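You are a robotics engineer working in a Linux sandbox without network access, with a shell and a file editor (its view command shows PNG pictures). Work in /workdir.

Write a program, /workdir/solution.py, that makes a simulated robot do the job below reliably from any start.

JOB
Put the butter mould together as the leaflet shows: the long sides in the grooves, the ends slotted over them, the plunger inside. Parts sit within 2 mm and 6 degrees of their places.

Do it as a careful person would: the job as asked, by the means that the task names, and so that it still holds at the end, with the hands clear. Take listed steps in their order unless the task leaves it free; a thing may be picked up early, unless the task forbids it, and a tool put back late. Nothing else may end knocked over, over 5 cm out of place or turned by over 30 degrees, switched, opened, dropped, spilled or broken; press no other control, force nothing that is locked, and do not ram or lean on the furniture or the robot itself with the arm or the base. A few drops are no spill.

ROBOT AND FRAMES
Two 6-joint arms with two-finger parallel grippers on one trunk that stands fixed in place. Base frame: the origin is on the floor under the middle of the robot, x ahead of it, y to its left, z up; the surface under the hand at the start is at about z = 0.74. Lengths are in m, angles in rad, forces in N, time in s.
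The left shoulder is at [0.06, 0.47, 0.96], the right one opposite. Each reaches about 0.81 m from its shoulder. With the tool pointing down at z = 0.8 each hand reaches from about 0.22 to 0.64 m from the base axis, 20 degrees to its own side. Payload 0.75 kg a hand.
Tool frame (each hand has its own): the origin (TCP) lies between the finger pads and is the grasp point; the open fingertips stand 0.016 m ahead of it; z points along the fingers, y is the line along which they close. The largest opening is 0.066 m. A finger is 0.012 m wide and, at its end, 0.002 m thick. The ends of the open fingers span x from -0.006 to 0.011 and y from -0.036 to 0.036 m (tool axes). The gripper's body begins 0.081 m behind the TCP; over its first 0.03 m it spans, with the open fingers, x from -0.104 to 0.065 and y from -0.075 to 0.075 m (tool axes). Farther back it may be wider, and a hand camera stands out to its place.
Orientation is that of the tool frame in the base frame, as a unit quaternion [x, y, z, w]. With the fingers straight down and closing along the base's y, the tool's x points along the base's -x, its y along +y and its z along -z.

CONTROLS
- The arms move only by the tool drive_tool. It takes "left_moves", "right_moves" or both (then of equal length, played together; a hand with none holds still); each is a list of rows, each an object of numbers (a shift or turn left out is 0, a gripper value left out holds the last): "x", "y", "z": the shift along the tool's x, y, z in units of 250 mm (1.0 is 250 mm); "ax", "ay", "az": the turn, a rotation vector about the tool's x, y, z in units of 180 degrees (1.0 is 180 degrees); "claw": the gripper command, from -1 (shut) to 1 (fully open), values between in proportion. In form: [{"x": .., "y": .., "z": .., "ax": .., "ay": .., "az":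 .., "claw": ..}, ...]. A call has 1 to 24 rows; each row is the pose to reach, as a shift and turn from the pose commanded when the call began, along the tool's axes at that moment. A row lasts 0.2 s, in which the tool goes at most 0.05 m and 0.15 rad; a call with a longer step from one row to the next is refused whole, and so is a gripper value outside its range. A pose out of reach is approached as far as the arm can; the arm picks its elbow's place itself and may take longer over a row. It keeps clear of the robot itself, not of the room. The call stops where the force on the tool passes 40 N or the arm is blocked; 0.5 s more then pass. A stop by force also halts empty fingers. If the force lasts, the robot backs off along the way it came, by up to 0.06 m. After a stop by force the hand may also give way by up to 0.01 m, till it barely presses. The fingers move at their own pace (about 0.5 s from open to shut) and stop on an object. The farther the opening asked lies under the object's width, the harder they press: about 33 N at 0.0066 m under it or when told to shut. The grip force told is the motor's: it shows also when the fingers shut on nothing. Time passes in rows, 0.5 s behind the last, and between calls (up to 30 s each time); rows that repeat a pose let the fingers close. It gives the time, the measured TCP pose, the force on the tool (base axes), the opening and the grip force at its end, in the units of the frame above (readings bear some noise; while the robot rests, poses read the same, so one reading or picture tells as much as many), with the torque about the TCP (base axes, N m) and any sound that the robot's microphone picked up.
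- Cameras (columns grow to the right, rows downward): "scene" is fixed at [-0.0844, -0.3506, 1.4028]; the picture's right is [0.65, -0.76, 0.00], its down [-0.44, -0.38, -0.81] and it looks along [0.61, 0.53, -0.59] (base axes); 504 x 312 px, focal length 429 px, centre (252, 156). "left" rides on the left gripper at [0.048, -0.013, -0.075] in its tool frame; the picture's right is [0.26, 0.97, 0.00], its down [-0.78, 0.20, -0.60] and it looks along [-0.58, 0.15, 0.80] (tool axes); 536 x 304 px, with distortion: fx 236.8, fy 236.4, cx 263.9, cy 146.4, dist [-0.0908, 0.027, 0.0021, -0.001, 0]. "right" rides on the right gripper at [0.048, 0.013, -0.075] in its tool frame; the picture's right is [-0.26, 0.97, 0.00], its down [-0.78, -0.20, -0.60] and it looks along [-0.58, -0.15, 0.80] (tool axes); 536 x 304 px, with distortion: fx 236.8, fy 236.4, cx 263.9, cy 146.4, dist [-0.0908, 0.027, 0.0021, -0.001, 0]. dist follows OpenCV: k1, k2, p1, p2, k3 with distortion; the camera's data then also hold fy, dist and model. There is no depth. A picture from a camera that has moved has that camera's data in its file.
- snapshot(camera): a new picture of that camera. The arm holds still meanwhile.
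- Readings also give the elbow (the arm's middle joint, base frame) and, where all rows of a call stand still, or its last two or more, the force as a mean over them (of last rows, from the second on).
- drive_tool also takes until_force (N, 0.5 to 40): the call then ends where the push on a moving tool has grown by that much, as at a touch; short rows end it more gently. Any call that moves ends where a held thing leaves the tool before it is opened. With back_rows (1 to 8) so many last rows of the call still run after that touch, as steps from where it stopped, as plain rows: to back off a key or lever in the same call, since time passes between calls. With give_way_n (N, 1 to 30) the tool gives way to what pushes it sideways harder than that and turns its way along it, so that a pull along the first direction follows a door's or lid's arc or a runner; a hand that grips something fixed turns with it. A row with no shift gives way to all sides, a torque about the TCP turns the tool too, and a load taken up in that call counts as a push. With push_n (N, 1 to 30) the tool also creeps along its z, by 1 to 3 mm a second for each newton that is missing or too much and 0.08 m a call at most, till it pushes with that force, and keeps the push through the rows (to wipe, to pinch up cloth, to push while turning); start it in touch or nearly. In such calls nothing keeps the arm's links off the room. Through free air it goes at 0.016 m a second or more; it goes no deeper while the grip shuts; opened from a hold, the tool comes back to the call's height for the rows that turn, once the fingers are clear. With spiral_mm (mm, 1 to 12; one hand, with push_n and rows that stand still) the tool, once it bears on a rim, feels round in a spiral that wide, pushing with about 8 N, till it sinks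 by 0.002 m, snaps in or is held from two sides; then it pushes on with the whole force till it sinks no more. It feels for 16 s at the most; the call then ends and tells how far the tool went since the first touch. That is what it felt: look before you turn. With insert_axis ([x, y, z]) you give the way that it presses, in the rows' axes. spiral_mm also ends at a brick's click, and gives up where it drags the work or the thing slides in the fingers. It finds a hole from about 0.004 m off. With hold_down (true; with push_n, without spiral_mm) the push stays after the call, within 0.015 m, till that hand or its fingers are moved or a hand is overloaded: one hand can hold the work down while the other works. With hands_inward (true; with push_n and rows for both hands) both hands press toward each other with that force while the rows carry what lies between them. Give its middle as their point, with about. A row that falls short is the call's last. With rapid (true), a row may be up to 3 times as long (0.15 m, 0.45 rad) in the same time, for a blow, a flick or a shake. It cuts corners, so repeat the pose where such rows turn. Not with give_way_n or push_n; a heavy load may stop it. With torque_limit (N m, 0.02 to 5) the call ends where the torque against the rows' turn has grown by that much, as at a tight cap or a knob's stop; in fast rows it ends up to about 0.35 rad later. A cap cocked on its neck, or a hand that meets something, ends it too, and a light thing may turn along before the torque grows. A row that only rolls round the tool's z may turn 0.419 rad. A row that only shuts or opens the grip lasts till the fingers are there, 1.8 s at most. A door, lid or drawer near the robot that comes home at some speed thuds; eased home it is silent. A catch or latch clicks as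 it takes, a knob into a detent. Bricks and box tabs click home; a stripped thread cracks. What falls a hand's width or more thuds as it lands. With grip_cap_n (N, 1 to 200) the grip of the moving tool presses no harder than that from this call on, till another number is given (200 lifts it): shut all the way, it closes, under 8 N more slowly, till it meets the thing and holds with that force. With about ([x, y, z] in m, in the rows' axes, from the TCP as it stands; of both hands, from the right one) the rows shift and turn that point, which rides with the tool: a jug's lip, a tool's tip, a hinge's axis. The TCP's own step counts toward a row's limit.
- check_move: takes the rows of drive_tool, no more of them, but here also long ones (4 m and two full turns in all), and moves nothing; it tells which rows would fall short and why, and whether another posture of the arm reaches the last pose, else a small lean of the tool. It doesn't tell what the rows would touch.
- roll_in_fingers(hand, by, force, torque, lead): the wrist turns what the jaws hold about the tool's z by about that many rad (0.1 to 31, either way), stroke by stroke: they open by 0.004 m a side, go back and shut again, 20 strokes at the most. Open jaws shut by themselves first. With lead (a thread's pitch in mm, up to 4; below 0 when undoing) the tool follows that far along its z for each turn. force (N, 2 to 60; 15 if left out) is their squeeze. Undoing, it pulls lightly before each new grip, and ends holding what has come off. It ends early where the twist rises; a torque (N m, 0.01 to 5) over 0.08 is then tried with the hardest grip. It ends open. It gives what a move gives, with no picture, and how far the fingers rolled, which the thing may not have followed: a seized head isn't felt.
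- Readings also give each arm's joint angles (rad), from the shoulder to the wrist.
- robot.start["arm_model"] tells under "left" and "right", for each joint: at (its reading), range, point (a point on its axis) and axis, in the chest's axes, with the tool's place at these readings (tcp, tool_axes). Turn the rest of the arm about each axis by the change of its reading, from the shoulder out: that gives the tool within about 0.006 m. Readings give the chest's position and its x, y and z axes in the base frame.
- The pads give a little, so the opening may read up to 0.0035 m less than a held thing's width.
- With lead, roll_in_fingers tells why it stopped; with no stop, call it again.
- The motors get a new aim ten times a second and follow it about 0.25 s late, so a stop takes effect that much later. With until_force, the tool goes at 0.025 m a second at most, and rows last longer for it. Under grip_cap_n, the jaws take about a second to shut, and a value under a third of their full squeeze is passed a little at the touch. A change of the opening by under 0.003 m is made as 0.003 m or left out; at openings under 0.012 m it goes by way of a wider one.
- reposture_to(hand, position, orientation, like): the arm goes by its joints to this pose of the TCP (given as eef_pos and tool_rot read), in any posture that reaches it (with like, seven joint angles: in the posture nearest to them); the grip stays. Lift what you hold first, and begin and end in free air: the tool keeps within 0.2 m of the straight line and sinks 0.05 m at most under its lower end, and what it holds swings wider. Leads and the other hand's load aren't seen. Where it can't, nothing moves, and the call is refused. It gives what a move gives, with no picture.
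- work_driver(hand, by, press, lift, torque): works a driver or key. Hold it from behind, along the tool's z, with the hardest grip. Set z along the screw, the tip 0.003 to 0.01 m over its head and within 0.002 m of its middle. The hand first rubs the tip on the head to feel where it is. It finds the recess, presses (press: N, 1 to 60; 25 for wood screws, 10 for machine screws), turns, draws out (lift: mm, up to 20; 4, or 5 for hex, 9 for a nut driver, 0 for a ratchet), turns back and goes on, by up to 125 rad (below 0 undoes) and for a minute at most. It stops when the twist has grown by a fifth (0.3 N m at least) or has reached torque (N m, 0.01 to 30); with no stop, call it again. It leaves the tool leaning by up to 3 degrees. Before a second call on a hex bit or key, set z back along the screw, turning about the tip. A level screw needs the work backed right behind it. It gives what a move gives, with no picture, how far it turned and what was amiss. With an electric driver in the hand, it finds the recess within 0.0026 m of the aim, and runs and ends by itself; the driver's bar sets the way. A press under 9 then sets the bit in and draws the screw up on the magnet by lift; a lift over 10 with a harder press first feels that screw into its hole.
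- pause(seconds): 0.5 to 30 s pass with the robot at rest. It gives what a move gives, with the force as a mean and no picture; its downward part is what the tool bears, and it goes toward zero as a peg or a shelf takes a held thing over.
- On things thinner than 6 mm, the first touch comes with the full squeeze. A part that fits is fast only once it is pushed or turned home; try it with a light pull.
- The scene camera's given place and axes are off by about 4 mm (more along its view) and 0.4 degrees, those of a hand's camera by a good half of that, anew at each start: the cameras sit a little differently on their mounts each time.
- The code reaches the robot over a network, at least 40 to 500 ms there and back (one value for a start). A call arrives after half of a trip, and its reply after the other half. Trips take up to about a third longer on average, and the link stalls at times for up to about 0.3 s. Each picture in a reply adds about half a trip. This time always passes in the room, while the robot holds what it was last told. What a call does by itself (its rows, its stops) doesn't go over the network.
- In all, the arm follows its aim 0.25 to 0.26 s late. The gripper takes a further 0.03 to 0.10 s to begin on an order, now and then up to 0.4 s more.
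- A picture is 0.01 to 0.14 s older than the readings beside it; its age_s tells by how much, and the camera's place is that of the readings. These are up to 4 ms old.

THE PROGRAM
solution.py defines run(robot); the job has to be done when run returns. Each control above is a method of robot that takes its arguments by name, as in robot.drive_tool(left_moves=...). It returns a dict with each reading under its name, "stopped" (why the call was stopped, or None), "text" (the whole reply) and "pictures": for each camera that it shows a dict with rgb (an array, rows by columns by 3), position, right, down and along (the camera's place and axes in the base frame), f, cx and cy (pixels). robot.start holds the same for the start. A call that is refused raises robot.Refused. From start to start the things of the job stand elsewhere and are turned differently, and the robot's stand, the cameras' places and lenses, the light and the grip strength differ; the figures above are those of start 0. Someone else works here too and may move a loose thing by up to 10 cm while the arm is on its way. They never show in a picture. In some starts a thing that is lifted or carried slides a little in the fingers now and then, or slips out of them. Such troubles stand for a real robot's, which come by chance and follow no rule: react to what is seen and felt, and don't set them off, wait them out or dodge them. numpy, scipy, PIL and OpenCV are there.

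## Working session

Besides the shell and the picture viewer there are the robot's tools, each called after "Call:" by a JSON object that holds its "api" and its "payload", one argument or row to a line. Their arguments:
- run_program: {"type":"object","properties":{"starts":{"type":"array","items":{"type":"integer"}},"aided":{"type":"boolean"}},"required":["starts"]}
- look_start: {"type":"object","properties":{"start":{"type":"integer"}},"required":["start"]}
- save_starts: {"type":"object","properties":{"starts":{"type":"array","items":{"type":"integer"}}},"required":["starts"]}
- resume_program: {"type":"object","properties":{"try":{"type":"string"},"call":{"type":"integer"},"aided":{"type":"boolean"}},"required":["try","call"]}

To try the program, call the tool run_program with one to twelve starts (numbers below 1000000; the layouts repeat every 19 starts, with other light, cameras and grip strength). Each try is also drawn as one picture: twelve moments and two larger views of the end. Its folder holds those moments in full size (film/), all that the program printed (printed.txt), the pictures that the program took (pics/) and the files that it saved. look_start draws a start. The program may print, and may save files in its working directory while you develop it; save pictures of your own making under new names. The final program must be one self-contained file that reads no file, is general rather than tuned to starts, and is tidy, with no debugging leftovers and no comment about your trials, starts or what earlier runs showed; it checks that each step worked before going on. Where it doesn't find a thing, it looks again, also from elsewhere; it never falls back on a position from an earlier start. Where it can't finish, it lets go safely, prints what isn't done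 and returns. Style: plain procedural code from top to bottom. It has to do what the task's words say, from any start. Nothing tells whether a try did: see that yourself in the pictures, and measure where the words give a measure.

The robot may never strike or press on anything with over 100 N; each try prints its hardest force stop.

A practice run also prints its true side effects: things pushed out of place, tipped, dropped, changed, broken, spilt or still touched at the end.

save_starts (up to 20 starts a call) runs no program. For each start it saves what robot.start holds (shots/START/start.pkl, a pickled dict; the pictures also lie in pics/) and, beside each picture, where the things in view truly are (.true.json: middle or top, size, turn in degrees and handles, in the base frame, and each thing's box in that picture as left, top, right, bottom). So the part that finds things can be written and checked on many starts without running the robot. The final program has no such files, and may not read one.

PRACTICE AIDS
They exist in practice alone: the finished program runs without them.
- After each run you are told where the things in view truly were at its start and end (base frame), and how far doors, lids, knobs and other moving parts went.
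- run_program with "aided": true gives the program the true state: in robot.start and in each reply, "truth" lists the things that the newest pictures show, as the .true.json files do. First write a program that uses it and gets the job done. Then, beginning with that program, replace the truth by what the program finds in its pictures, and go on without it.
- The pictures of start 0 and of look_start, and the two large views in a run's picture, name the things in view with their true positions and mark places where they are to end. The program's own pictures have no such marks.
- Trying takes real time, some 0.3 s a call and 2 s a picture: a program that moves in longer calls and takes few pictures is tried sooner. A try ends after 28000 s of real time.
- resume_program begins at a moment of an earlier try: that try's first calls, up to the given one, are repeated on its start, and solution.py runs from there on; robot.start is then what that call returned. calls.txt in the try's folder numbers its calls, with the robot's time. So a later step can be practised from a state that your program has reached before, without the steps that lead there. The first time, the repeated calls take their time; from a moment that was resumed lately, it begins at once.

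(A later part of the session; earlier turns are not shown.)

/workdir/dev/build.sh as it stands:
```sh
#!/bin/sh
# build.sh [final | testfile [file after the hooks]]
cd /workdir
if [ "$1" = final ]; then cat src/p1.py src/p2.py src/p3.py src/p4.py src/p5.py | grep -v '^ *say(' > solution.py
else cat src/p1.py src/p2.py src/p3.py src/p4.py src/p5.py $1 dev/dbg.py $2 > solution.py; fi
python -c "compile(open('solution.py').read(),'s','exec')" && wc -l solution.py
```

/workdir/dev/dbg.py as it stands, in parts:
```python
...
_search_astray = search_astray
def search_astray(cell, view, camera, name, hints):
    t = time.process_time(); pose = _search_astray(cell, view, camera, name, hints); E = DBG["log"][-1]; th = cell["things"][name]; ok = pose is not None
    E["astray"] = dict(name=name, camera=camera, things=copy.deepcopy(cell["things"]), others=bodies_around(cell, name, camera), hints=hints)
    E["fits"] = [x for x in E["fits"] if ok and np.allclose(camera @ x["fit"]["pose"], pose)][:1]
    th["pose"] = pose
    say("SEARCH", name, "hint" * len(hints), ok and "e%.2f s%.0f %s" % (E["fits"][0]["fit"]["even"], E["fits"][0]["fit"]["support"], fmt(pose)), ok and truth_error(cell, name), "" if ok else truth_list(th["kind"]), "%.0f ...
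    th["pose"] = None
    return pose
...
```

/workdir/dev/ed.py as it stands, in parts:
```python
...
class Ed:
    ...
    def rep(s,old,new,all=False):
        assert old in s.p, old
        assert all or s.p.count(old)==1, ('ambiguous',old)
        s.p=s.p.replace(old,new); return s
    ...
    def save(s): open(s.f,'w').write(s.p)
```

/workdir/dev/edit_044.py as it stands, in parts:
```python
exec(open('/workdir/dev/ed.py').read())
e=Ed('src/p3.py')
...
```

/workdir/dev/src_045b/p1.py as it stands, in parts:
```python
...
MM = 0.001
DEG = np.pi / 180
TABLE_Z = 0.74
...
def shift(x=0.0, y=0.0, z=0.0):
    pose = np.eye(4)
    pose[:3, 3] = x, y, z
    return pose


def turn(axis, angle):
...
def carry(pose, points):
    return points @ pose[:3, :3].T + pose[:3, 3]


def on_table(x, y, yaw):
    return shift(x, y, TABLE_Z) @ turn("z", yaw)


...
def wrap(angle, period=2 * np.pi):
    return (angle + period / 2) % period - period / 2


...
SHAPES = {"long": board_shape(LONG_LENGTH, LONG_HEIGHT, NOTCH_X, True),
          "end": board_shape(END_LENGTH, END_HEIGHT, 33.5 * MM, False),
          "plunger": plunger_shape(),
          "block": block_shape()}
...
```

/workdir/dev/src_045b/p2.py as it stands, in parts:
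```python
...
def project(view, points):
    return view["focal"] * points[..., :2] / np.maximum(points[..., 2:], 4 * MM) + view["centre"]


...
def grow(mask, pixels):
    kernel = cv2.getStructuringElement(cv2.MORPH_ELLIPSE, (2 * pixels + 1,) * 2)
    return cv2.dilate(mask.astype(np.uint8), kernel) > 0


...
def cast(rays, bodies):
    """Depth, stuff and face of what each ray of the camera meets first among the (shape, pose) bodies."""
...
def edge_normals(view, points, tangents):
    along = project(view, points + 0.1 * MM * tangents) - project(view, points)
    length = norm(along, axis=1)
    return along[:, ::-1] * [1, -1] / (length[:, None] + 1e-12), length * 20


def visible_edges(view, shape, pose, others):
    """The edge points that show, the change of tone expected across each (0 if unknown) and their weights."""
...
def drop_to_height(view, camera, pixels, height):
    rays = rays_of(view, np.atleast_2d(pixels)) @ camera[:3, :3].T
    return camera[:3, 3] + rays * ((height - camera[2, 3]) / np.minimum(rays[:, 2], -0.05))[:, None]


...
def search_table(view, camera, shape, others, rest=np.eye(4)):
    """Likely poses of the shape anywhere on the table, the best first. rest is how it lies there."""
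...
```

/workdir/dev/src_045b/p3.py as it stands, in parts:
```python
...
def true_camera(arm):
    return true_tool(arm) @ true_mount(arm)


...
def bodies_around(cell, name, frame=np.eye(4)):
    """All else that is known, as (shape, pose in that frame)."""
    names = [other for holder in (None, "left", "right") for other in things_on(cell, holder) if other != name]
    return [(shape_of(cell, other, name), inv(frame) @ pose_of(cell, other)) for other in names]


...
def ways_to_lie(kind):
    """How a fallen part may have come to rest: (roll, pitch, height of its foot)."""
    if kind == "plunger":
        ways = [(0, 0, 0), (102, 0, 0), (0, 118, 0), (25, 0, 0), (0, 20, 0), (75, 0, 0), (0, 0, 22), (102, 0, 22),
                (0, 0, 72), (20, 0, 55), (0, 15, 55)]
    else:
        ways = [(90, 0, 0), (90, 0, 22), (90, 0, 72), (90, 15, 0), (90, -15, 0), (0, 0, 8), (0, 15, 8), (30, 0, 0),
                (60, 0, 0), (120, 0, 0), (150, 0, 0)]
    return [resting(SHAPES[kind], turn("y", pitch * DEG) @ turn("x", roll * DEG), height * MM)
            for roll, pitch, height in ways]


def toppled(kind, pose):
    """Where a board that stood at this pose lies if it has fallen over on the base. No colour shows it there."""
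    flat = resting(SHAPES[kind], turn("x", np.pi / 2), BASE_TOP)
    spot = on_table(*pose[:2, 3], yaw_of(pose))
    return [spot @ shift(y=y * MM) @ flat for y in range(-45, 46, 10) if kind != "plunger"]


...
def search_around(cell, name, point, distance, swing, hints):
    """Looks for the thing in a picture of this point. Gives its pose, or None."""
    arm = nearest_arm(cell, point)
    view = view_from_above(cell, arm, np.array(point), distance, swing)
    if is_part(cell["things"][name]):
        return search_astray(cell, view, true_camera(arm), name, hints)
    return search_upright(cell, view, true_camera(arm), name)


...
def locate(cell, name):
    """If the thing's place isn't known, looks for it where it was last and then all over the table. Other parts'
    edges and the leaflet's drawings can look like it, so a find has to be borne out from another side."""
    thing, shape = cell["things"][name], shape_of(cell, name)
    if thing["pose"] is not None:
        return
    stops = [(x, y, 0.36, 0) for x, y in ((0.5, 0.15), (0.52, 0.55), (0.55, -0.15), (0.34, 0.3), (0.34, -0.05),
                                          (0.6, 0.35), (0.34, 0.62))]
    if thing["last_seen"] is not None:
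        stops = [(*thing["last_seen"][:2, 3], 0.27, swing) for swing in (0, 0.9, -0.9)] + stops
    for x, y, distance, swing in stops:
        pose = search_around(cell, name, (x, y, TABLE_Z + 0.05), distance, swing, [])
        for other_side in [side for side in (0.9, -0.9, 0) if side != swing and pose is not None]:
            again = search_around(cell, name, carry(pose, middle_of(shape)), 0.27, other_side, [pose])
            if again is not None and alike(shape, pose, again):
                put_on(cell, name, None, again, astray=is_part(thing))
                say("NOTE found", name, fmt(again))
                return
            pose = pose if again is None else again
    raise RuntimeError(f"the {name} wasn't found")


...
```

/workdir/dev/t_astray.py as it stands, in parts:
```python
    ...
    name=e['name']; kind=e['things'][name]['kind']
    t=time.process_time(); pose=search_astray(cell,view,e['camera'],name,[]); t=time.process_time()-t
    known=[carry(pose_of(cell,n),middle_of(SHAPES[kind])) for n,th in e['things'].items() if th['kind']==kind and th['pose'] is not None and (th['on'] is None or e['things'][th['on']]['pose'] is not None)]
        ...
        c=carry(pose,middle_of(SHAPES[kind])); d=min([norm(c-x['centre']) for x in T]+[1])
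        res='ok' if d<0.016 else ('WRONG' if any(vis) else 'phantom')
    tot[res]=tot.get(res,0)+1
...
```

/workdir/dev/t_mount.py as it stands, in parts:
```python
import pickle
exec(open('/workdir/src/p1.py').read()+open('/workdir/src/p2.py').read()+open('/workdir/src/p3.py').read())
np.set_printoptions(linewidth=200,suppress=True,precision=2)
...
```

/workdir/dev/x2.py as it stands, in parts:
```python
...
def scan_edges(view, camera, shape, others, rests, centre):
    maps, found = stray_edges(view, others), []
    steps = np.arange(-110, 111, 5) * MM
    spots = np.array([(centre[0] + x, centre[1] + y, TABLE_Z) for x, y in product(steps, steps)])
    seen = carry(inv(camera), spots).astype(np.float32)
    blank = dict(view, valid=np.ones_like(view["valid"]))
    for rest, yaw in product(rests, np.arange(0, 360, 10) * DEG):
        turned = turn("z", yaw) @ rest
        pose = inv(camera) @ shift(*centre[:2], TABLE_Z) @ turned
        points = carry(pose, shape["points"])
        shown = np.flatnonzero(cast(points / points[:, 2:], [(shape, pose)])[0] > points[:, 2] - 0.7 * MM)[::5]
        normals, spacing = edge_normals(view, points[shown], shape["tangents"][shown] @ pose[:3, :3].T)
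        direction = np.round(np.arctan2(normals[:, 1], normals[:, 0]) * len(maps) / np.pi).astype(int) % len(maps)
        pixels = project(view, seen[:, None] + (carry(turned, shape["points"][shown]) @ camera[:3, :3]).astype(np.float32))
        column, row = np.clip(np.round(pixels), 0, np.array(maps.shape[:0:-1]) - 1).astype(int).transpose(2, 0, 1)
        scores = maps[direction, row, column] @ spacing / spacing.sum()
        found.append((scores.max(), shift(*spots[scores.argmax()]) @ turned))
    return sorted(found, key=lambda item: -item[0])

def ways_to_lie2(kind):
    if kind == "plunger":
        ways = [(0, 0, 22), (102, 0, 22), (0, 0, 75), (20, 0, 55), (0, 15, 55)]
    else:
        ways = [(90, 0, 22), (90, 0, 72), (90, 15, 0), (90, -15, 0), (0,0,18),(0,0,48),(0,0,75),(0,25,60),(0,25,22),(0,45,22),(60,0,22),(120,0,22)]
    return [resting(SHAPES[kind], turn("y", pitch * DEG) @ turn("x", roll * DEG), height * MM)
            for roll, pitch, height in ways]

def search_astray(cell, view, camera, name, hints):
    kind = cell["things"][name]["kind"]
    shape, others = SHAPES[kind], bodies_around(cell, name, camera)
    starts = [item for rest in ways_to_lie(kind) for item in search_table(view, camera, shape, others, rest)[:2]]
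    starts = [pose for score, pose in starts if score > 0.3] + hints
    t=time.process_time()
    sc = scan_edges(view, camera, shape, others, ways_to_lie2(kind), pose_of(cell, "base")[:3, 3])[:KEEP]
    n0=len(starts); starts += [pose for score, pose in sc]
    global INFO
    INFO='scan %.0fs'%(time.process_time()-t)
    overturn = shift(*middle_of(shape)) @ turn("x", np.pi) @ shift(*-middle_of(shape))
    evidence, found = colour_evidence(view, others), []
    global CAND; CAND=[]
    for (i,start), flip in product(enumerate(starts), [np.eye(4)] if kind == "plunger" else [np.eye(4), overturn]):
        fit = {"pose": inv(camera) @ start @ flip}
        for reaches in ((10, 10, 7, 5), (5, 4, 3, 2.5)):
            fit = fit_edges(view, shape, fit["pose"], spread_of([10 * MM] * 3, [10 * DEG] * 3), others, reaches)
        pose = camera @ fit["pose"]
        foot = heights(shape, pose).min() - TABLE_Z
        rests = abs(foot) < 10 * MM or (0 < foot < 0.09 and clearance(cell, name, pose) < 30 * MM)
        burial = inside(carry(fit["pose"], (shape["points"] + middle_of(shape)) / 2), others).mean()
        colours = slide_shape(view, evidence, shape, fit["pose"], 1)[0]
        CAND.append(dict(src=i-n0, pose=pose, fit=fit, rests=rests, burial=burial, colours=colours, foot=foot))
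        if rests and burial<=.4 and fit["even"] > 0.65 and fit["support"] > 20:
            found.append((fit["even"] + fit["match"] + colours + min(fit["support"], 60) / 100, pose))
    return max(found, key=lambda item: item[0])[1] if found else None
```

```bash
cd /workdir; timeout 570 python dev/t_astray.py dev/x2.py 302,303,305,203 c 2>&1 | sed 's/\[(array.*//' | tail -40
cat > dev/t_rank.py <<'E'
import pickle,numpy as np,itertools
A=sum((pickle.load(open('dev/cand_%s.pkl'%k,'rb')) for k in 'abc'),[])
def ev(f,thr=.65,sup=20,show=False):
    tot={}
    for e in A:
        C=[c for c in e['cand'] if c['rests'] and c['burial']<=.4 and c['fit']['even']>thr and c['fit']['support']>sup]
        if not C: r='MISS' if e['vis'] else 'none'
        else:
            c=max(C,key=f); r='ok' if c['d']<.018 else 'WRONG' if e['vis'] else 'phantom'
            if show: print(e['run'],e['n'],r,'e%.2f m%.2f s%.0f col%.2f bur%.2f foot%.0f src%d'%(c['fit']['even'],c['fit']['match'],c['fit']['support'],c['colours'],c['burial'],c['foot']*1e3,c['src']))
        tot[r]=tot.get(r,0)+1
    return tot
for wc,cap,ws in itertools.product((0,.25,.5,1),(60,120),(.005,.01)):
    print(wc,cap,ws,ev(lambda c:c['fit']['even']+c['fit']['match']+wc*c['colours']+ws*min(c['fit']['support'],cap)))
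print(ev(lambda c:c['fit']['even']+c['fit']['match']+.25*c['colours']+.005*min(c['fit']['support'],120),show=True))
E
python dev/t_rank.py
```

```text
    good: src [-22, -21, -20, -19, -15, -14] e0.90 m0.91 s130 col0.88 bur0.00 scan 4s
045_start302 28 long 2 ok 11 20s 
    good: src [-20, -19, -18, -17, -16, -15] e0.93 m0.93 s141 col0.91 bur0.00 scan 3s
045_start302 29 long 2 ok 12 18s 
    good: src [-5, 0, 1, 2, 3, 4] e0.98 m0.98 s51 col0.43 bur0.00 scan 1s
045_start302 168 plunger ok 9 6s 
    good: src [-5, -3, -1, 0, 1, 2] e0.96 m0.98 s37 col0.36 bur0.00 scan 1s
045_start302 169 plunger ok 9 7s 
    good: src [-12, -11, -9, -6, -5, -4] e0.96 m0.96 s106 col0.61 bur0.00 scan 4s
045_start303 25 long 1 ok 2 16s 
    good: src [-16, -15, -14, -13, -12, -11] e0.97 m0.98 s116 col0.66 bur0.00 scan 3s
045_start303 26 long 1 ok 2 13s 
    good: src [-8, -7, -6, 0, 1, 2] e0.95 m0.96 s105 col0.59 bur0.00 scan 3s
045_start303 33 long 1 ok 2 14s 
    good: src [-15, -14, -13, -12, -11, -10] e0.98 m0.99 s121 col0.64 bur0.00 scan 4s
045_start303 34 long 1 ok 2 13s 
    good: src [-11, -10, -8, -7, -4, -3] e0.88 m0.93 s83 col0.92 bur0.00 scan 3s
045_start303 93 end 1 ok 7 11s 
    good: src [-12, -11, -9, -8, -4, -3] e0.96 m0.96 s81 col0.94 bur0.00 scan 3s
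045_start303 94 end 1 ok 3 10s 
    good: src [-12, -11, -10, -9, -4, -3] e0.96 m0.97 s76 col0.87 bur0.00 scan 3s
045_start305 74 end 1 ok 5 10s 
    good: src [-10, -9, -8, -7, -4, -3] e0.98 m0.98 s93 col0.82 bur0.00 scan 3s
045_start305 75 end 1 ok 4 11s 
    good: src [-6, -5, -4, -3, -2, -1] e0.99 m1.00 s79 col0.57 bur0.00 scan 1s
045_start305 110 plunger ok 4 5s 
    good: src [-6, -5, -2, 0, 1, 2] e1.00 m1.00 s73 col0.68 bur0.00 scan 1s
045_start305 111 plunger ok 5 7s 
    good: src [-4, -1, 0, 1, 2, 16] e0.98 m0.98 s73 col0.41 bur0.00 scan 1s
044_start203 4 plunger ok 5 5s 
    good: src [-6, -5, -2, -1, 0, 1] e0.98 m0.99 s44 col0.62 bur0.00 scan 1s
044_start203 5 plunger ok 5 6s 
{'ok': 16}
0 60 0.005 {'ok': 48, 'MISS': 1, 'WRONG': 4, 'phantom': 5, 'none': 8}
0 60 0.01 {'ok': 49, 'MISS': 1, 'WRONG': 3, 'phantom': 5, 'none': 8}
0 120 0.005 {'ok': 48, 'MISS': 1, 'WRONG': 4, 'phantom': 5, 'none': 8}
0 120 0.01 {'ok': 45, 'MISS': 1, 'WRONG': 7, 'phantom': 5, 'none': 8}
0.25 60 0.005 {'ok': 47, 'MISS': 1, 'WRONG': 5, 'phantom': 5, 'none': 8}
0.25 60 0.01 {'ok': 48, 'MISS': 1, 'WRONG': 4, 'phantom': 5, 'none': 8}
0.25 120 0.005 {'ok': 47, 'MISS': 1, 'WRONG': 5, 'phantom': 5, 'none': 8}
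0.25 120 0.01 {'ok': 45, 'MISS': 1, 'WRONG': 7, 'phantom': 5, 'none': 8}
0.5 60 0.005 {'ok': 46, 'MISS': 1, 'WRONG': 6, 'phantom': 5, 'none': 8}
0.5 60 0.01 {'ok': 47, 'MISS': 1, 'WRONG': 5, 'phantom': 5, 'none': 8}
0.5 120 0.005 {'ok': 46, 'MISS': 1, 'WRONG': 6, 'phantom': 5, 'none': 8}
0.5 120 0.01 {'ok': 46, 'MISS': 1, 'WRONG': 6, 'phantom': 5, 'none': 8}
1 60 0.005 {'ok': 42, 'MISS': 1, 'WRONG': 10, 'phantom': 5, 'none': 8}
1 60 0.01 {'ok': 45, 'MISS': 1, 'WRONG': 7, 'phantom': 5, 'none': 8}
1 120 0.005 {'ok': 44, 'MISS': 1, 'WRONG': 8, 'phantom': 5, 'none': 8}
1 120 0.01 {'ok': 45, 'MISS': 1, 'WRONG': 7, 'phantom': 5, 'none': 8}
045_start300 90 ok e0.99 m0.99 s104 col0.50 bur0.00 foot65 src23
045_start300 133 ok e0.98 m0.97 s56 col0.28 bur0.00 foot74 src26
045_start300 134 ok e0.91 m0.91 s44 col0.61 bur0.00 foot73 src9
045_start300 135 ok e0.84 m0.85 s45 col0.22 bur0.00 foot64 src21
045_start300 136 ok e0.94 m0.95 s50 col0.07 bur0.00 foot74 src10
045_start300 137 ok e0.97 m0.98 s71 col0.42 bur0.00 foot72 src7
045_start300 138 WRONG e0.87 m0.94 s52 col0.06 bur0.00 foot73 src5
045_start306 40 ok e0.95 m0.97 s93 col0.33 bur0.00 foot75 src2
045_start306 41 ok e1.00 m1.00 s95 col0.28 bur0.00 foot76 src1
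045_start306 42 ok e0.95 m0.97 s79 col0.28 bur0.00 foot76 src16
045_start306 43 ok e0.93 m0.91 s95 col0.27 bur0.00 foot79 src19
045_start306 44 ok e0.96 m0.97 s80 col0.29 bur0.00 foot76 src14
045_start306 45 ok e0.96 m0.97 s116 col0.43 bur0.00 foot75 src9
045_start306 46 ok e0.95 m0.96 s93 col0.30 bur0.00 foot75 src20
045_start306 47 ok e0.92 m0.94 s63 col0.36 bur0.00 foot73 src1
045_start306 48 ok e0.98 m0.98 s95 col0.31 bur0.00 foot75 src21
045_start306 49 phantom e0.77 m0.80 s44 col0.03 bur0.00 foot64 src25
045_start306 50 phantom e0.83 m0.86 s28 col0.54 bur0.00 foot14 src-10
045_start306 51 WRONG e0.91 m0.89 s80 col0.63 bur0.00 foot34 src3
045_start306 52 ok e0.98 m0.98 s99 col0.19 bur0.00 foot75 src3
045_start306 53 WRONG e0.90 m0.94 s21 col0.30 bur0.00 foot6 src-13
045_start304 126 ok e0.92 m0.95 s85 col0.09 bur0.00 foot75 src0
045_start304 127 ok e0.88 m0.87 s63 col0.05 bur0.10 foot52 src21
045_start304 150 ok e0.83 m0.84 s66 col0.02 bur0.00 foot14 src0
045_start304 151 ok e0.97 m0.97 s46 col0.08 bur0.00 foot12 src19
045_start304 152 ok e0.89 m0.90 s69 col0.03 bur0.00 foot15 src0
045_start304 153 ok e0.88 m0.90 s66 col0.01 bur0.00 foot13 src3
045_start304 154 WRONG e0.95 m0.95 s37 col0.04 bur0.27 foot15 src20
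045_start304 155 ok e0.98 m0.98 s53 col0.09 bur0.00 foot6 src18
045_start304 156 ok e0.86 m0.87 s67 col0.02 bur0.00 foot14 src1
045_start304 157 ok e0.90 m0.93 s53 col-0.00 bur0.00 foot11 src1
045_start304 159 phantom e0.68 m0.67 s38 col0.65 bur0.00 foot-8 src-4
045_start307 54 ok e0.95 m0.95 s71 col0.17 bur0.15 foot46 src5
045_start307 55 ok e0.97 m0.97 s67 col0.19 bur0.08 foot47 src21
045_start307 56 ok e0.99 m0.99 s58 col0.16 bur0.15 foot47 src11
045_start307 58 ok e0.97 m0.97 s72 col0.16 bur0.07 foot48 src1
045_start307 59 phantom e0.72 m0.74 s38 col0.20 bur0.00 foot-0 src-1
045_start307 61 ok e0.98 m0.98 s39 col0.19 bur0.22 foot31 src3
045_start307 65 phantom e0.74 m0.88 s81 col0.15 bur0.00 foot29 src8
045_start307 66 WRONG e0.87 m0.87 s38 col0.44 bur0.00 foot11 src-6
045_start307 67 ok e0.99 m0.99 s58 col0.16 bur0.15 foot47 src0
045_start302 28 ok e0.90 m0.91 s130 col0.88 bur0.00 foot1 src-15
045_start302 29 ok e0.93 m0.93 s141 col0.91 bur0.00 foot-1 src18
045_start302 168 ok e0.98 m0.98 s51 col0.43 bur0.00 foot74 src7
045_start302 169 ok e0.96 m0.98 s37 col0.36 bur0.00 foot74 src16
045_start303 25 ok e0.96 m0.96 s106 col0.61 bur0.00 foot22 src-12
045_start303 26 ok e0.97 m0.98 s116 col0.66 bur0.00 foot22 src3
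045_start303 33 ok e0.95 m0.96 s105 col0.59 bur0.00 foot22 src2
045_start303 34 ok e0.98 m0.99 s121 col0.64 bur0.00 foot22 src5
045_start303 93 ok e0.88 m0.93 s83 col0.92 bur0.00 foot-8 src-1
045_start303 94 ok e0.96 m0.96 s81 col0.94 bur0.00 foot-5 src-12
045_start305 74 ok e0.96 m0.97 s76 col0.87 bur0.00 foot-0 src-1
045_start305 75 ok e0.97 m0.97 s108 col0.82 bur0.00 foot-2 src-3
045_start305 110 ok e0.99 m1.00 s81 col0.57 bur0.00 foot74 src17
045_start305 111 ok e0.99 m0.99 s78 col0.69 bur0.00 foot74 src4
044_start203 4 ok e0.98 m0.98 s74 col0.41 bur0.00 foot76 src-4
044_start203 5 ok e0.98 m0.99 s45 col0.62 bur0.00 foot74 src15
{'ok': 47, 'MISS': 1, 'WRONG': 5, 'phantom': 5, 'none': 8}
```

```bash
cd /workdir
cat >> src/p2.py <<'E'


# ---------------------------------------------------------------- finding a shape by its edges, where colour fails

def stray_edges(view, others, count=8):
    """For each of so many directions, how near each pixel is to an edge of wood that nothing known accounts for."""
    across, down = (cv2.Sobel(view["tones"], cv2.CV_32F, *order) / 8 for order in ((1, 0), (0, 1)))
    doubled, known = ((across + 1j * down) ** 2).sum(2), ~view["valid"]
    for i, (shape, pose) in enumerate(others):
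        chosen = visible_edges(view, shape, pose, others[:i] + others[i + 1:])[0]
        column, row = np.round(project(view, carry(pose, shape["points"][chosen]))).astype(int).T
        known[row, column] = True
    weak = (abs(doubled) < 0.025 ** 2) | grow(known, 2) | ~grow(view["wood"], 2)
    blanks = [weak | (abs(wrap(np.angle(doubled) - 2 * np.pi * i / count)) > 0.6) for i in range(count)]
    gaps = np.array([cv2.distanceTransform(blank.astype(np.uint8), cv2.DIST_L2, 3) for blank in blanks])
    return np.exp(-np.minimum(gaps, 20) ** 2 / 8)


def scan_edges(view, camera, shape, others, rests, point):
    """Likely poses of the shape around the point, lying in one of these ways, the best first."""
    nearness, steps, found = stray_edges(view, others), np.arange(-110, 111, 5) * MM, []
    spots = np.array([(point[0] + x, point[1] + y, TABLE_Z) for x, y in product(steps, steps)])
    for rest, yaw in product(rests, np.arange(0, 360, 10) * DEG):
        turned = turn("z", yaw) @ rest
        pose = inv(camera) @ on_table(*point[:2], 0) @ turned
        points = carry(pose, shape["points"])
        shown = np.flatnonzero(cast(points / points[:, 2:], [(shape, pose)])[0] > points[:, 2] - 0.7 * MM)[::5]
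        normals, weights = edge_normals(view, points[shown], shape["tangents"][shown] @ pose[:3, :3].T)
        direction = np.round(np.arctan2(*normals.T[::-1]) * len(nearness) / np.pi).astype(int) % len(nearness)
        outline = carry(turned, shape["points"][shown]) @ camera[:3, :3]
        pixels = np.round(project(view, carry(inv(camera), spots)[:, None] + outline)).astype(int)
        column, row = np.clip(pixels, 0, np.array(nearness.shape[:0:-1]) - 1).transpose(2, 0, 1)
        scores = nearness[direction, row, column] @ weights / weights.sum()
        found.append((scores.max(), shift(*spots[scores.argmax()]) @ turned))
    return sorted(found, key=lambda item: -item[0])
E
python - <<'E'
exec(open('/workdir/dev/ed.py').read())
e=Ed('src/p3.py')
e.rep('''                (0, 0, 72), (20, 0, 55), (0, 15, 55)]
    else:
        ways = [(90, 0, 0), (90, 0, 22), (90, 0, 72), (90, 15, 0), (90, -15, 0), (0, 0, 8), (0, 15, 8), (30, 0, 0),
                (60, 0, 0), (120, 0, 0), (150, 0, 0)]''','''                (0, 0, 75), (20, 0, 55), (0, 15, 55)]
    else:
        ways = [(90, 0, 0), (90, 0, 22), (90, 0, 72), (90, 15, 0), (90, -15, 0), (0, 0, 8), (0, 15, 8), (30, 0, 0),
                (60, 0, 0), (120, 0, 0), (150, 0, 0), (60, 0, 22), (120, 0, 22), (0, 0, 18), (0, 0, 48), (0, 0, 75),
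                (0, 25, 22), (0, 25, 60), (0, 45, 22)]''')
s=open('/workdir/src/p3.py').read()
a=s.index('def toppled'); b=s.index('    overturn = shift(')
e.rep(s[a:b],'''def search_astray(cell, view, camera, name, point, hints):
    """Looks in this view for a part that may lie anywhere and anyhow: by its colour, by its edges around the point,
    and at the poses hinted at. Gives the likeliest pose, or None."""
    kind = cell["things"][name]["kind"]
    shape, others, rests = SHAPES[kind], bodies_around(cell, name, camera), ways_to_lie(kind)
    by_colour = [item for rest in rests for item in search_table(view, camera, shape, others, rest)[:2]]
    starts = [pose for score, pose in by_colour if score > 0.3] + hints
    starts += [pose for _, pose in scan_edges(view, camera, shape, others, rests, point)[:35]]
    starts += [thing["last_seen"] for thing in cell["things"].values()
               if thing["kind"] == kind and thing["last_seen"] is not None]
''')
e.rep('fit["even"] > 0.65 and fit["support"] > 20:','fit["even"] > 0.75 and fit["support"] > 20:')
e.rep('fit["match"] + colours + min(','fit["match"] + colours / 4 + min(')
e.rep('search_astray(cell, view, true_camera(arm), name, hints)','search_astray(cell, view, true_camera(arm), name, point, hints)')
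e.save()
e=Ed('dev/dbg.py')
e.rep('def search_astray(cell, view, camera, name, hints):','def search_astray(cell, view, camera, name, point, hints):')
e.rep('_search_astray(cell, view, camera, name, hints)','_search_astray(cell, view, camera, name, point, hints)')
e.rep('hints=hints)','hints=hints, point=point)')
e.save()
e=Ed('dev/t_astray.py')
e.rep("pose=search_astray(cell,view,e['camera'],name,[])","pose=search_astray(cell,view,e['camera'],name,drop_to_height(view,e['camera'],project(view,np.array([0,-.18,.984])),.79)[0],[])")
e.rep("d<0.016 else","d<0.018 else")
e.save()
E
: > dev/none.py
(timeout 575 python dev/t_astray.py dev/none.py 306,300,302,305 > dev/o0.txt 2>&1 &); timeout 575 python dev/t_astray.py dev/none.py 307,304,303,203 > dev/o1.txt 2>&1; sleep 5; cat dev/o0.txt dev/o1.txt | sed 's/\[(array.*//' | cut -c10- | paste - - -
```

```text
300 90 end 1 ok 11 19s 	300 91 end 1 WRONG 94 8s 	300 133 plunger ok 12 7s 
300 134 plunger ok 6 8s 	300 135 plunger WRONG 97 4s 	300 136 plunger ok 12 4s 
300 137 plunger ok 12 7s 	300 138 plunger ok 10 3s 	302 28 long 2 ok 11 30s 
302 29 long 2 ok 12 29s 	302 168 plunger ok 9 7s 	302 169 plunger ok 8 7s 
305 74 end 1 ok 5 16s 	305 75 end 1 ok 4 20s 	305 110 plunger ok 4 6s 
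305 111 plunger ok 6 8s 	306 40 end 2 ok 6 16s 	306 41 end 2 WRONG 50 18s 
306 42 end 2 ok 6 19s 	306 43 end 2 ok 6 18s 	306 44 end 2 ok 6 19s 
306 45 end 2 ok 6 18s 	306 46 end 2 ok 6 16s 	306 47 end 2 ok 16 20s 
306 48 end 2 phantom 87 15s 	306 49 end 2 none 0 15s 	306 50 end 2 ok 11 12s 
306 51 end 2 ok 6 21s 	306 52 end 2 ok 6 18s 	306 53 end 2 WRONG 203 18s 
, 'WRONG': 4, 'phantom': 1, 'none': 1}	303 25 long 1 ok 2 25s 	303 26 long 1 ok 2 21s 
303 33 long 1 ok 2 23s 	303 34 long 1 ok 2 21s 	303 93 end 1 ok 7 16s 
303 94 end 1 ok 3 18s 	304 126 end 2 ok 5 17s 	304 127 end 2 ok 6 14s 
304 150 long 2 ok 5 16s 	304 151 long 2 ok 6 16s 	304 152 long 2 ok 6 26s 
304 153 long 2 ok 5 18s 	304 154 long 2 ok 10 16s 	304 155 long 2 ok 7 17s 
304 156 long 2 ok 5 16s 	304 157 long 2 ok 6 13s 	304 158 long 2 none 0 13s 
304 159 long 2 phantom 293 21s 	304 160 long 2 none 0 11s 	304 161 long 2 none 0 14s 
307 54 end 2 ok 3 12s 	307 55 end 2 ok 3 12s 	307 56 end 2 ok 2 11s 
307 57 end 2 none 0 14s 	307 58 end 2 ok 2 14s 	307 59 end 2 phantom 321 17s 
307 60 end 2 none 0 15s 	307 61 end 2 ok 4 13s 	307 62 end 2 phantom 324 17s 
307 63 end 2 none 0 14s 	307 64 end 2 none 0 11s 	307 65 end 2 none 0 18s 
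307 66 end 2 ok 8 13s 	307 67 end 2 ok 1 11s 	203 4 plunger ok 5 6s 
203 5 plunger ok 5 7s 	, 'none': 8, 'phantom': 3}	
```

```bash
cd /workdir; python - <<'E'
exec(open('/workdir/dev/ed.py').read())
e=Ed('src/p3.py')
e.rep('''    if thing["last_seen"] is not None:
        stops = [(*thing["last_seen"][:2, 3], 0.27, swing) for swing in (0, 0.9, -0.9)] + stops
''','''    for spot, swings in ((cell["things"]["base"]["pose"], [0]), (thing["last_seen"], [0, 0.9, -0.9])):
        stops = [(*spot[:2, 3], 0.27, swing) for swing in swings if spot is not None] + stops
''')
e.rep('looks for it where it was last and then all over the table. Other parts\'\n    edges and the leaflet\'s drawings can look like it, so a find has to be borne out from another side.','looks for it where it was last, at the base and all over the table. Other\n    parts\' edges and the leaflet\'s drawings can look like it, so a find has to be borne out from another side.')
e.save()
E
dev/build.sh "" dev/drops2.py; rm -f runs/045_*/log.pkl; df -h /workdir | tail -1
```

```text
2096 solution.py
/dev/vda        252G  3.0G   79G   4% /
```

Call:
{"api": "run_program", "payload": {
  "starts": [301,304,306,307,308,309,310,311],
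  "aided": true
}}

```text
start 301: the program ran to its end; ended at 2935 s after 617 calls; force stops 0; side effects: none; picture: runs/049_start301/film.png
truly, at the start (base frame, m): butter mould base middle [0.547, 0.162, 0.751], turned 36.0 degrees; long mould side middle [0.532, 0.573, 0.778], turned -25.0 degrees; short mould end middle [0.524, -0.249, 0.774], turned 15.0 degrees; long mould side middle [0.508, 0.522, 0.778], turned -25.0 degrees; short mould end middle [0.539, -0.303, 0.774], turned 15.0 degrees; butter mould plunger middle [0.6, 0.394, 0.783], turned -37.0 degrees; draining block middle [0.532, -0.276, 0.75], turned -75.0 degrees
truly, at the end (base frame, m): butter mould base middle [0.341, 0.327, 0.751], turned 54.0 degrees; long mould side middle [0.364, 0.07, 0.77], turned 127.0 degrees; short mould end middle [0.524, -0.249, 0.774], turned 15.0 degrees; long mould side middle [0.31, 0.348, 0.785], turned 54.0 degrees; short mould end middle [0.369, 0.344, 0.767], turned 62.0 degrees; butter mould plunger middle [0.6, 0.394, 0.783], turned -37.0 degrees; draining block middle [0.519, 0.547, 0.75], turned -115.0 degrees
Trouble: the left arm was stopped: INJECTED drop of end 2
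Trouble: the end 2 isn't as it was
Trouble: the end 2 wasn't found
Trouble: the end 2 has moved
Trouble: the base isn't as it was
Trouble: the long 1 is out of reach
Trouble: the base has moved
Trouble: the base has moved
Trouble: the long 1 isn't as it was
Trouble: the long 1 is out of reach
Not done. Still to be put in: long, long, end, end, plunger
cpu 1793 s, pictures 213

start 304: the program ran to its end; ended at 1671 s after 849 calls; force stops 0; side effects: none; picture: runs/049_start304/film.png
truly, at the start (base frame, m): butter mould base middle [0.474, 0.153, 0.751], turned -119.0 degrees; long mould side middle [0.455, 0.6, 0.778], turned -18.0 degrees; short mould end middle [0.51, -0.124, 0.774], turned 18.0 degrees; long mould side middle [0.438, 0.547, 0.778], turned -18.0 degrees; short mould end middle [0.528, -0.177, 0.774], turned 18.0 degrees; butter mould plunger middle [0.509, 0.345, 0.783], turned 11.0 degrees; draining block middle [0.519, -0.151, 0.75], turned -72.0 degrees
truly, at the end (base frame, m): butter mould base middle [0.477, 0.152, 0.751], turned -119.0 degrees; long mould side middle [0.506, 0.136, 0.785], turned -119.0 degrees; short mould end middle [0.45, 0.104, 0.788], turned 151.0 degrees; long mould side middle [0.448, 0.168, 0.785], turned -119.0 degrees; short mould end middle [0.503, 0.201, 0.788], turned -29.0 degrees; butter mould plunger middle [0.476, 0.152, 0.805], turned 61.0 degrees; knurled brass nut middle [0.46, -0.55, 0.746], turned -90.0 degrees; new flame crown middle [0.5, -0.43, 0.747], turned -90.0 degrees; burnt flame crown middle [0.46, -0.64, 0.747], turned -90.0 degrees; pan support middle [0.6, -0.56, 0.759], turned -90.0 degrees; enamel burner cap middle [0.64, -0.42, 0.744],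 turned -90.0 degrees; draining block middle [0.519, -0.154, 0.75], turned -71.0 degrees
Trouble: the long 2 didn't go in
Trouble: the left arm was stopped: INJECTED drop of end 2
Trouble: the left arm was stopped: INJECTED drop of end 1
Trouble: the fingers missed the end 1
Trouble: the fingers missed the end 1
The mould is together.
cpu 233 s, pictures 284

start 306: the program ran to its end; ended at 918 s after 479 calls; force stops 0; side effects: none; picture: runs/049_start306/film.png
truly, at the start (base frame, m): butter mould base middle [0.522, 0.15, 0.751], turned 148.0 degrees; long mould side middle [0.453, 0.587, 0.778], turned -23.0 degrees; short mould end middle [0.446, -0.133, 0.774], turned 9.0 degrees; long mould side middle [0.431, 0.536, 0.778], turned -23.0 degrees; short mould end middle [0.454, -0.189, 0.774], turned 9.0 degrees; butter mould plunger middle [0.568, 0.37, 0.783], turned -179.0 degrees; draining block middle [0.45, -0.161, 0.75], turned -81.0 degrees; new flame crown middle [0.5, -0.43, 0.747], turned -90.0 degrees; enamel burner cap middle [0.64, -0.42, 0.744], turned -90.0 degrees
truly, at the end (base frame, m): butter mould base middle [0.464, 0.164, 0.751], turned 149.0 degrees; long mould side middle [0.446, 0.137, 0.785], turned -32.0 degrees; short mould end middle [0.417, 0.194, 0.789], turned 58.0 degrees; long mould side middle [0.481, 0.193, 0.785], turned -32.0 degrees; short mould end middle [0.511, 0.136, 0.789], turned -122.0 degrees; butter mould plunger middle [0.463, 0.165, 0.805], turned -32.0 degrees; knurled brass nut middle [0.46, -0.55, 0.746], turned -90.0 degrees; new flame crown middle [0.5, -0.43, 0.747], turned -90.0 degrees; burnt flame crown middle [0.46, -0.64, 0.747], turned -90.0 degrees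; pan support middle [0.6, -0.56, 0.759], turned -90.0 degrees; enamel burner cap middle [0.64, -0.42, 0.744], turned -90.0 degrees; draining block middle [0.45, -0.162, 0.75], turned -81.0 degrees
Trouble: the base has moved
Trouble: the left arm was stopped: INJECTED drop of end 2
Trouble: the left arm was stopped: INJECTED drop of plunger
Trouble: the plunger has moved
The mould is together.
cpu 94 s, pictures 136

start 307: the program ran to its end; ended at 1392 s after 749 calls; force stops 0; side effects: none; picture: runs/049_start307/film.png
truly, at the start (base frame, m): butter mould base middle [0.459, 0.114, 0.751], turned 48.0 degrees; long mould side middle [0.496, 0.619, 0.778], turned 18.0 degrees; short mould end middle [0.655, -0.172, 0.774], turned -39.0 degrees; long mould side middle [0.514, 0.566, 0.778], turned 18.0 degrees; short mould end middle [0.62, -0.216, 0.774], turned -39.0 degrees; butter mould plunger middle [0.595, 0.422, 0.783], turned -9.0 degrees; new flame crown middle [0.5, -0.43, 0.747], turned -90.0 degrees; draining block middle [0.638, -0.194, 0.75], turned -129.0 degrees; enamel burner cap middle [0.64, -0.42, 0.744], turned -90.0 degrees; knurled brass nut middle [0.46, -0.55, 0.746], turned -90.0 degrees
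truly, at the end (base frame, m): butter mould base middle [0.456, 0.115, 0.751], turned 49.0 degrees; long mould side middle [0.431, 0.137, 0.785], turned 49.0 degrees; short mould end middle [0.42, 0.074, 0.788], turned -41.0 degrees; long mould side middle [0.481, 0.094, 0.785], turned -131.0 degrees; short mould end middle [0.492, 0.158, 0.789], turned 139.0 degrees; butter mould plunger middle [0.456, 0.115, 0.805], turned 49.0 degrees; knurled brass nut middle [0.46, -0.55, 0.746], turned -90.0 degrees; new flame crown middle [0.5, -0.43, 0.747], turned -90.0 degrees; burnt flame crown middle [0.46, -0.64, 0.747], turned -90.0 degrees; pan support middle [0.6, -0.56, 0.759], turned -90.0 degrees; enamel burner cap middle [0.64, -0.42, 0.744], turned -90.0 degrees
Trouble: the left arm was stopped: INJECTED drop of end 2
Trouble: the base has moved
Trouble: the left arm was stopped: INJECTED drop of end 1
Trouble: the plunger has moved
The mould is together.
cpu 169 s, pictures 237

start 308: the program ran to its end; ended at 1668 s after 673 calls; force stops 0; side effects: none; picture: runs/049_start308/film.png
truly, at the start (base frame, m): butter mould base middle [0.506, 0.12, 0.751], turned -179.0 degrees; long mould side middle [0.567, 0.561, 0.778], turned -13.0 degrees; short mould end middle [0.606, -0.138, 0.774], turned -13.0 degrees; long mould side middle [0.555, 0.506, 0.778], turned -13.0 degrees; short mould end middle [0.594, -0.193, 0.774], turned -13.0 degrees; butter mould plunger middle [0.609, 0.353, 0.783], turned -101.0 degrees; draining block middle [0.6, -0.166, 0.75], turned -103.0 degrees; draining block middle [0.561, 0.534, 0.75], turned -103.0 degrees; new flame crown middle [0.6, -0.43, 0.747], turned -90.0 degrees
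truly, at the end (base frame, m): butter mould base middle [0.463, 0.157, 0.751], turned -179.0 degrees; long mould side middle [0.464, 0.123, 0.785], turned 1.0 degrees; short mould end middle [0.408, 0.156, 0.788], turned -89.0 degrees; long mould side middle [0.463, 0.19, 0.785], turned 1.0 degrees; short mould end middle [0.519, 0.158, 0.789], turned -89.0 degrees; butter mould plunger middle [0.464, 0.157, 0.805], turned -179.0 degrees; draining block middle [0.561, 0.532, 0.75], turned -102.0 degrees
Trouble: the left arm was stopped: INJECTED drop of end 2
Trouble: the end rack has moved
Trouble: the end rack has moved
Trouble: the end rack has moved
Trouble: the end 1 has moved
Trouble: the end 1 has moved
Trouble: the left arm was stopped: INJECTED drop of end 1
The mould is together.
cpu 216 s, pictures 202

start 309: the program ran to its end; ended at 850 s after 450 calls; force stops 0; side effects: none; picture: runs/049_start309/film.png
truly, at the start (base frame, m): butter mould base middle [0.536, 0.156, 0.751], turned -108.0 degrees; long mould side middle [0.557, 0.538, 0.778], turned 29.0 degrees; short mould end middle [0.603, -0.221, 0.774], turned -13.0 degrees; long mould side middle [0.584, 0.489, 0.778], turned 29.0 degrees; short mould end middle [0.591, -0.276, 0.774], turned -13.0 degrees; butter mould plunger middle [0.535, 0.386, 0.783], turned 3.0 degrees; draining block middle [0.571, 0.513, 0.75], turned -61.0 degrees; draining block middle [0.597, -0.249, 0.75], turned -103.0 degrees; new flame crown middle [0.55, -0.48, 0.747], turned -90.0 degrees
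truly, at the end (base frame, m): butter mould base middle [0.502, 0.178, 0.751], turned -107.0 degrees; long mould side middle [0.47, 0.187, 0.785], turned -107.0 degrees; short mould end middle [0.484, 0.124, 0.788], turned -17.0 degrees; long mould side middle [0.533, 0.167, 0.785], turned -107.0 degrees; short mould end middle [0.517, 0.23, 0.788], turned -17.0 degrees; butter mould plunger middle [0.501, 0.177, 0.805], turned -107.0 degrees; draining block middle [0.57, 0.513, 0.75], turned -61.0 degrees
Trouble: the left arm was stopped: INJECTED drop of long 1
Trouble: the left arm was stopped: INJECTED drop of plunger
The mould is together.
cpu 83 s, pictures 137

start 310: the program ran to its end; ended at 1286 s after 584 calls; force stops 0; side effects: none; picture: runs/049_start310/film.png
truly, at the start (base frame, m): butter mould base middle [0.525, 0.199, 0.751], turned -125.0 degrees; long mould side middle [0.45, 0.672, 0.778], turned -27.0 degrees; short mould end middle [0.459, 0.014, 0.774], turned -7.0 degrees; long mould side middle [0.424, 0.622, 0.778], turned -27.0 degrees; short mould end middle [0.453, -0.041, 0.774], turned -7.0 degrees; butter mould plunger middle [0.483, 0.459, 0.783], turned 157.0 degrees; draining block middle [0.456, -0.013, 0.75], turned -97.0 degrees
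truly, at the end (base frame, m): butter mould base middle [0.524, 0.199, 0.751], turned -125.0 degrees; long mould side middle [0.551, 0.18, 0.785], turned 55.0 degrees; short mould end middle [0.493, 0.153, 0.788], turned -35.0 degrees; long mould side middle [0.498, 0.217, 0.785], turned 55.0 degrees; short mould end middle [0.556, 0.243, 0.789], turned 145.0 degrees; butter mould plunger middle [0.443, 0.223, 0.794], turned 64.0 degrees; knurled brass nut middle [0.46, -0.45, 0.746], turned -90.0 degrees; burnt flame crown middle [0.46, -0.54, 0.747], turned -90.0 degrees; new flame crown middle [0.5, -0.33, 0.747], turned -90.0 degrees; pan support middle [0.6, -0.46, 0.759], turned -90.0 degrees; enamel burner cap middle [0.64, -0.32, 0.744], turned -90.0 degrees
Trouble: the left arm was stopped: INJECTED drop of long 2
Trouble: the left arm was stopped: INJECTED drop of plunger
Trouble: the plunger has moved
Trouble: the base isn't as it was
Trouble: the base isn't as it was
Trouble: the base wasn't found
Trouble: the base wasn't found
Trouble: the base wasn't found
Trouble: the base wasn't found
Trouble: the base wasn't found
Not done. Still to be put in: long, long, end, end, plunger
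cpu 208 s, pictures 176

start 311: the program ran to its end; ended at 1768 s after 753 calls; force stops 0; side effects: none; picture: runs/049_start311/film.png
truly, at the start (base frame, m): butter mould base middle [0.492, 0.083, 0.751], turned -16.0 degrees; long mould side middle [0.585, 0.498, 0.778], turned 39.0 degrees; short mould end middle [0.561, -0.131, 0.774], turned -7.0 degrees; long mould side middle [0.62, 0.455, 0.778], turned 39.0 degrees; short mould end middle [0.554, -0.187, 0.774], turned -7.0 degrees; butter mould plunger middle [0.511, 0.23, 0.783], turned -9.0 degrees; draining block middle [0.558, -0.159, 0.75], turned -97.0 degrees; draining block middle [0.603, 0.476, 0.75], turned -51.0 degrees
truly, at the end (base frame, m): butter mould base middle [0.425, 0.119, 0.751], turned -15.0 degrees; long mould side middle [0.433, 0.151, 0.785], turned -15.0 degrees; short mould end middle [0.371, 0.133, 0.789], turned 76.0 degrees; long mould side middle [0.417, 0.087, 0.785], turned -14.0 degrees; short mould end middle [0.479, 0.106, 0.789], turned 76.0 degrees; butter mould plunger middle [0.424, 0.119, 0.805], turned -14.0 degrees; draining block middle [0.602, 0.477, 0.75], turned -51.0 degrees
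Trouble: the left arm was stopped: INJECTED drop of long 1
Trouble: the left arm was stopped: INJECTED drop of plunger
Trouble: the plunger has moved
Trouble: the plunger has moved
Trouble: the plunger has moved
Trouble: the plunger has moved
Trouble: the plunger has moved
The mould is together.
cpu 209 s, pictures 241
```

```bash
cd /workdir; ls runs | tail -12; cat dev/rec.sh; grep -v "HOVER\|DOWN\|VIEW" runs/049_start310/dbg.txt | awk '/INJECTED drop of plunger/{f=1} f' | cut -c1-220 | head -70
```

```text
045_start304
045_start305
045_start306
045_start307
049_start301
049_start304
049_start306
049_start307
049_start308
049_start309
049_start310
049_start311
#!/bin/sh
# rec.sh NNN : recovery story of each try
for d in $(ls -d /workdir/runs/$1_start*); do echo "== $d"; grep -E "SEARCH|GRIP|hand_over|FAILED|TROUBLE|regained|SLID|m0\.[0-7]|e0\.[0-6]" $d/dbg.txt | cut -c1-${2:-150}; done
c323 p100 TROUBLE the left arm was stopped: INJECTED drop of plunger
c323 p100 CHECKPOINT recover
c333 p101 sight left base ok fits 1 m0.96 s248 z0.4 moved [-0.0 -0.9 -0.0 | -0.00 0.00 0.01]
c333 p101 CHECKPOINT find_lost
c335 p102 sight left base ok fits 1 m0.98 s210 z0.8 moved [-0.6 -0.7 -0.0 | 0.00 -0.00 -0.01]
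c338 p103 sight left base ok fits 1 m0.98 s214 z0.7 moved [0.0 -0.2 -0.0 | -0.00 0.00 -0.05]
c340 p104 SEARCH plunger  e0.88 s22 [654.6 344.9 756.1 | 16.55 -30.12 -132.60] true-est [ 14.  11. -24.] tilt 117  9s
c342 p105 SEARCH plunger hint e0.99 s91 [635.0 331.1 787.7 | -57.20 106.20 34.70] true-est [-3.  5.  2.] tilt 117  8s
c344 p106 SEARCH plunger hint e0.97 s76 [635.0 330.5 788.6 | -57.37 106.17 34.01] true-est [-3.  6.  1.] tilt 117  8s
c344 p106 NOTE found plunger [635.0 330.5 788.6 | -57.37 106.17 34.01]
c344 p106 CHECKPOINT inspect
c346 p107 sight left base ok fits 2 m0.87 s310 z0.4 moved [0.0 0.1 0.0 | -0.00 0.00 0.02]
c349 p108 sight left base ok fits 1 m0.98 s360 z1.1 moved [0.1 0.3 0.0 | -0.00 0.00 -0.06]
c349 p108 INSPECT long 1 [-0.57 -0.17  0.27 -0.33  0.24 -0.09] top 0.6 TRUE [-0.1  0.1  0. ] tilt 0
c349 p108 INSPECT long 2 [-0.33 -0.49  0.52 -0.29  0.21 -0.04] top 0.8 TRUE [ 0.1 -0.1  0. ] tilt 0
c349 p108 INSPECT end 1 [-0.39  0.19  0.5   0.18 -0.05 -0.28] top 0.6 TRUE [-0.4 -0.4 -0.3] tilt 0
c349 p108 INSPECT end 2 [-0.36  0.83  0.55  0.53 -0.34 -0.16] top 0.9 TRUE [0.4 0.4 0.7] tilt 0
c349 p108 CHECKPOINT fetch plunger
c349 p108 CHECKPOINT take plunger
c351 p109 sight left plunger ok fits 1 m0.99 s113 z0.3 moved [-0.2 0.7 0.2 | -0.87 -0.44 0.27]
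c351 p109 GRIP plunger left [-11.3 6.5 36.0 | 23.51 87.75 -23.51] at [634.6 331.0 788.7 | -57.50 105.83 35.20]
c353 p110 sight left plunger ok fits 2 m0.82 s71 z2.2 moved [-1.9 1.2 -0.4 | -0.41 0.02 -0.40]
c355 p111 sight left plunger ok fits 1 m0.92 s103 z1.4 moved [-0.1 -0.2 0.0 | 0.07 -0.09 0.06]
c357 p112 sight left plunger ok fits 1 m0.92 s114 z0.9 moved [-0.0 -0.0 -0.0 | -0.02 -0.01 0.01]
c362 p113 part plunger ok e0.75 s92 moved [0.5 -1.0 1.0 | -0.18 0.02 0.00] true-est [-0.  5. -1.] tilt 116
c362 p113 CHECKPOINT hand_over left plunger
c367 p114 sight right base ok fits 2 m0.87 s273 z1.0 moved [3.2 -2.2 -0.0 | -0.00 -0.01 0.32]
c372 p115 sight right plunger ok fits 1 m0.99 s57 z1.4 moved [5.2 -3.2 -0.1 | -1.66 -2.30 -2.65]
c374 p116 sight right plunger ok fits 1 m0.97 s65 z0.9 moved [0.2 0.4 0.4 | -0.90 -0.92 0.14]
c376 p117 sight right plunger FAILED fits 5 m0.83 s11 z0.4 moved [0.0 0.0 0.0 | -0.00 0.00 0.00]
c376 p117 TROUBLE the plunger has moved
c376 p117 CHECKPOINT recover
c389 p118 sight left base FAILED fits 5 m0.00 s0 z0.0 moved [0.0 0.0 0.0 | 0.00 0.00 -0.00]
c391 p119 sight left base FAILED fits 5 m0.80 s4 z0.6 moved [0.0 0.0 0.0 | 0.00 0.00 -0.00]
c393 p120 sight left base FAILED fits 5 m0.00 s0 z0.0 moved [0.0 0.0 0.0 | 0.00 0.00 -0.00]
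c395 p121 sight left base FAILED fits 5 m0.00 s0 z0.0 moved [0.0 0.0 0.0 | 0.00 0.00 -0.00]
c395 p121 TROUBLE the base isn't as it was
c395 p121 CHECKPOINT recover
c403 p122 sight left base FAILED fits 5 m0.00 s0 z0.0 moved [0.0 0.0 0.0 | 0.00 0.00 -0.00]
c405 p123 sight left base FAILED fits 5 m0.00 s0 z0.0 moved [0.0 0.0 0.0 | 0.00 0.00 -0.00]
c407 p124 sight left base FAILED fits 5 m0.00 s0 z0.0 moved [0.0 0.0 0.0 | 0.00 0.00 -0.00]
c409 p125 sight left base FAILED fits 5 m0.00 s0 z0.0 moved [0.0 0.0 0.0 | 0.00 0.00 -0.00]
c409 p125 TROUBLE the base isn't as it was
c409 p125 CHECKPOINT recover
c417 p126 part plunger ok e0.02 s6 moved [0.0 -0.0 -0.0 | 0.01 -0.04 0.02] true-est [-1.  2. -4.] tilt 78
c417 p126 part plunger SLID(0.02/6) e0.80 s54 moved [12.1 -6.1 2.1 | -5.30 -9.94 -1.97] true-est [-1.  2. -4.] tilt 78
c450 p136 TROUBLE the base wasn't found
c450 p136 CHECKPOINT recover
c483 p146 TROUBLE the base wasn't found
c483 p146 CHECKPOINT recover
c516 p156 TROUBLE the base wasn't found
c516 p156 CHECKPOINT recover
c549 p166 TROUBLE the base wasn't found
c549 p166 CHECKPOINT recover
c582 p176 TROUBLE the base wasn't found
c584 p176 left offsets [-0.78  0.09  0.29  0.84 -1.4   0.7 ] mount [-1.72  1.5  -0.13 -0.17  0.19  0.23]
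c584 p176 right offsets [-0.55 -0.9   1.19  1.48 -0.97  0.47] mount [-1.02 -1.   -0.88  0.03 -0.02 -0.03]
```

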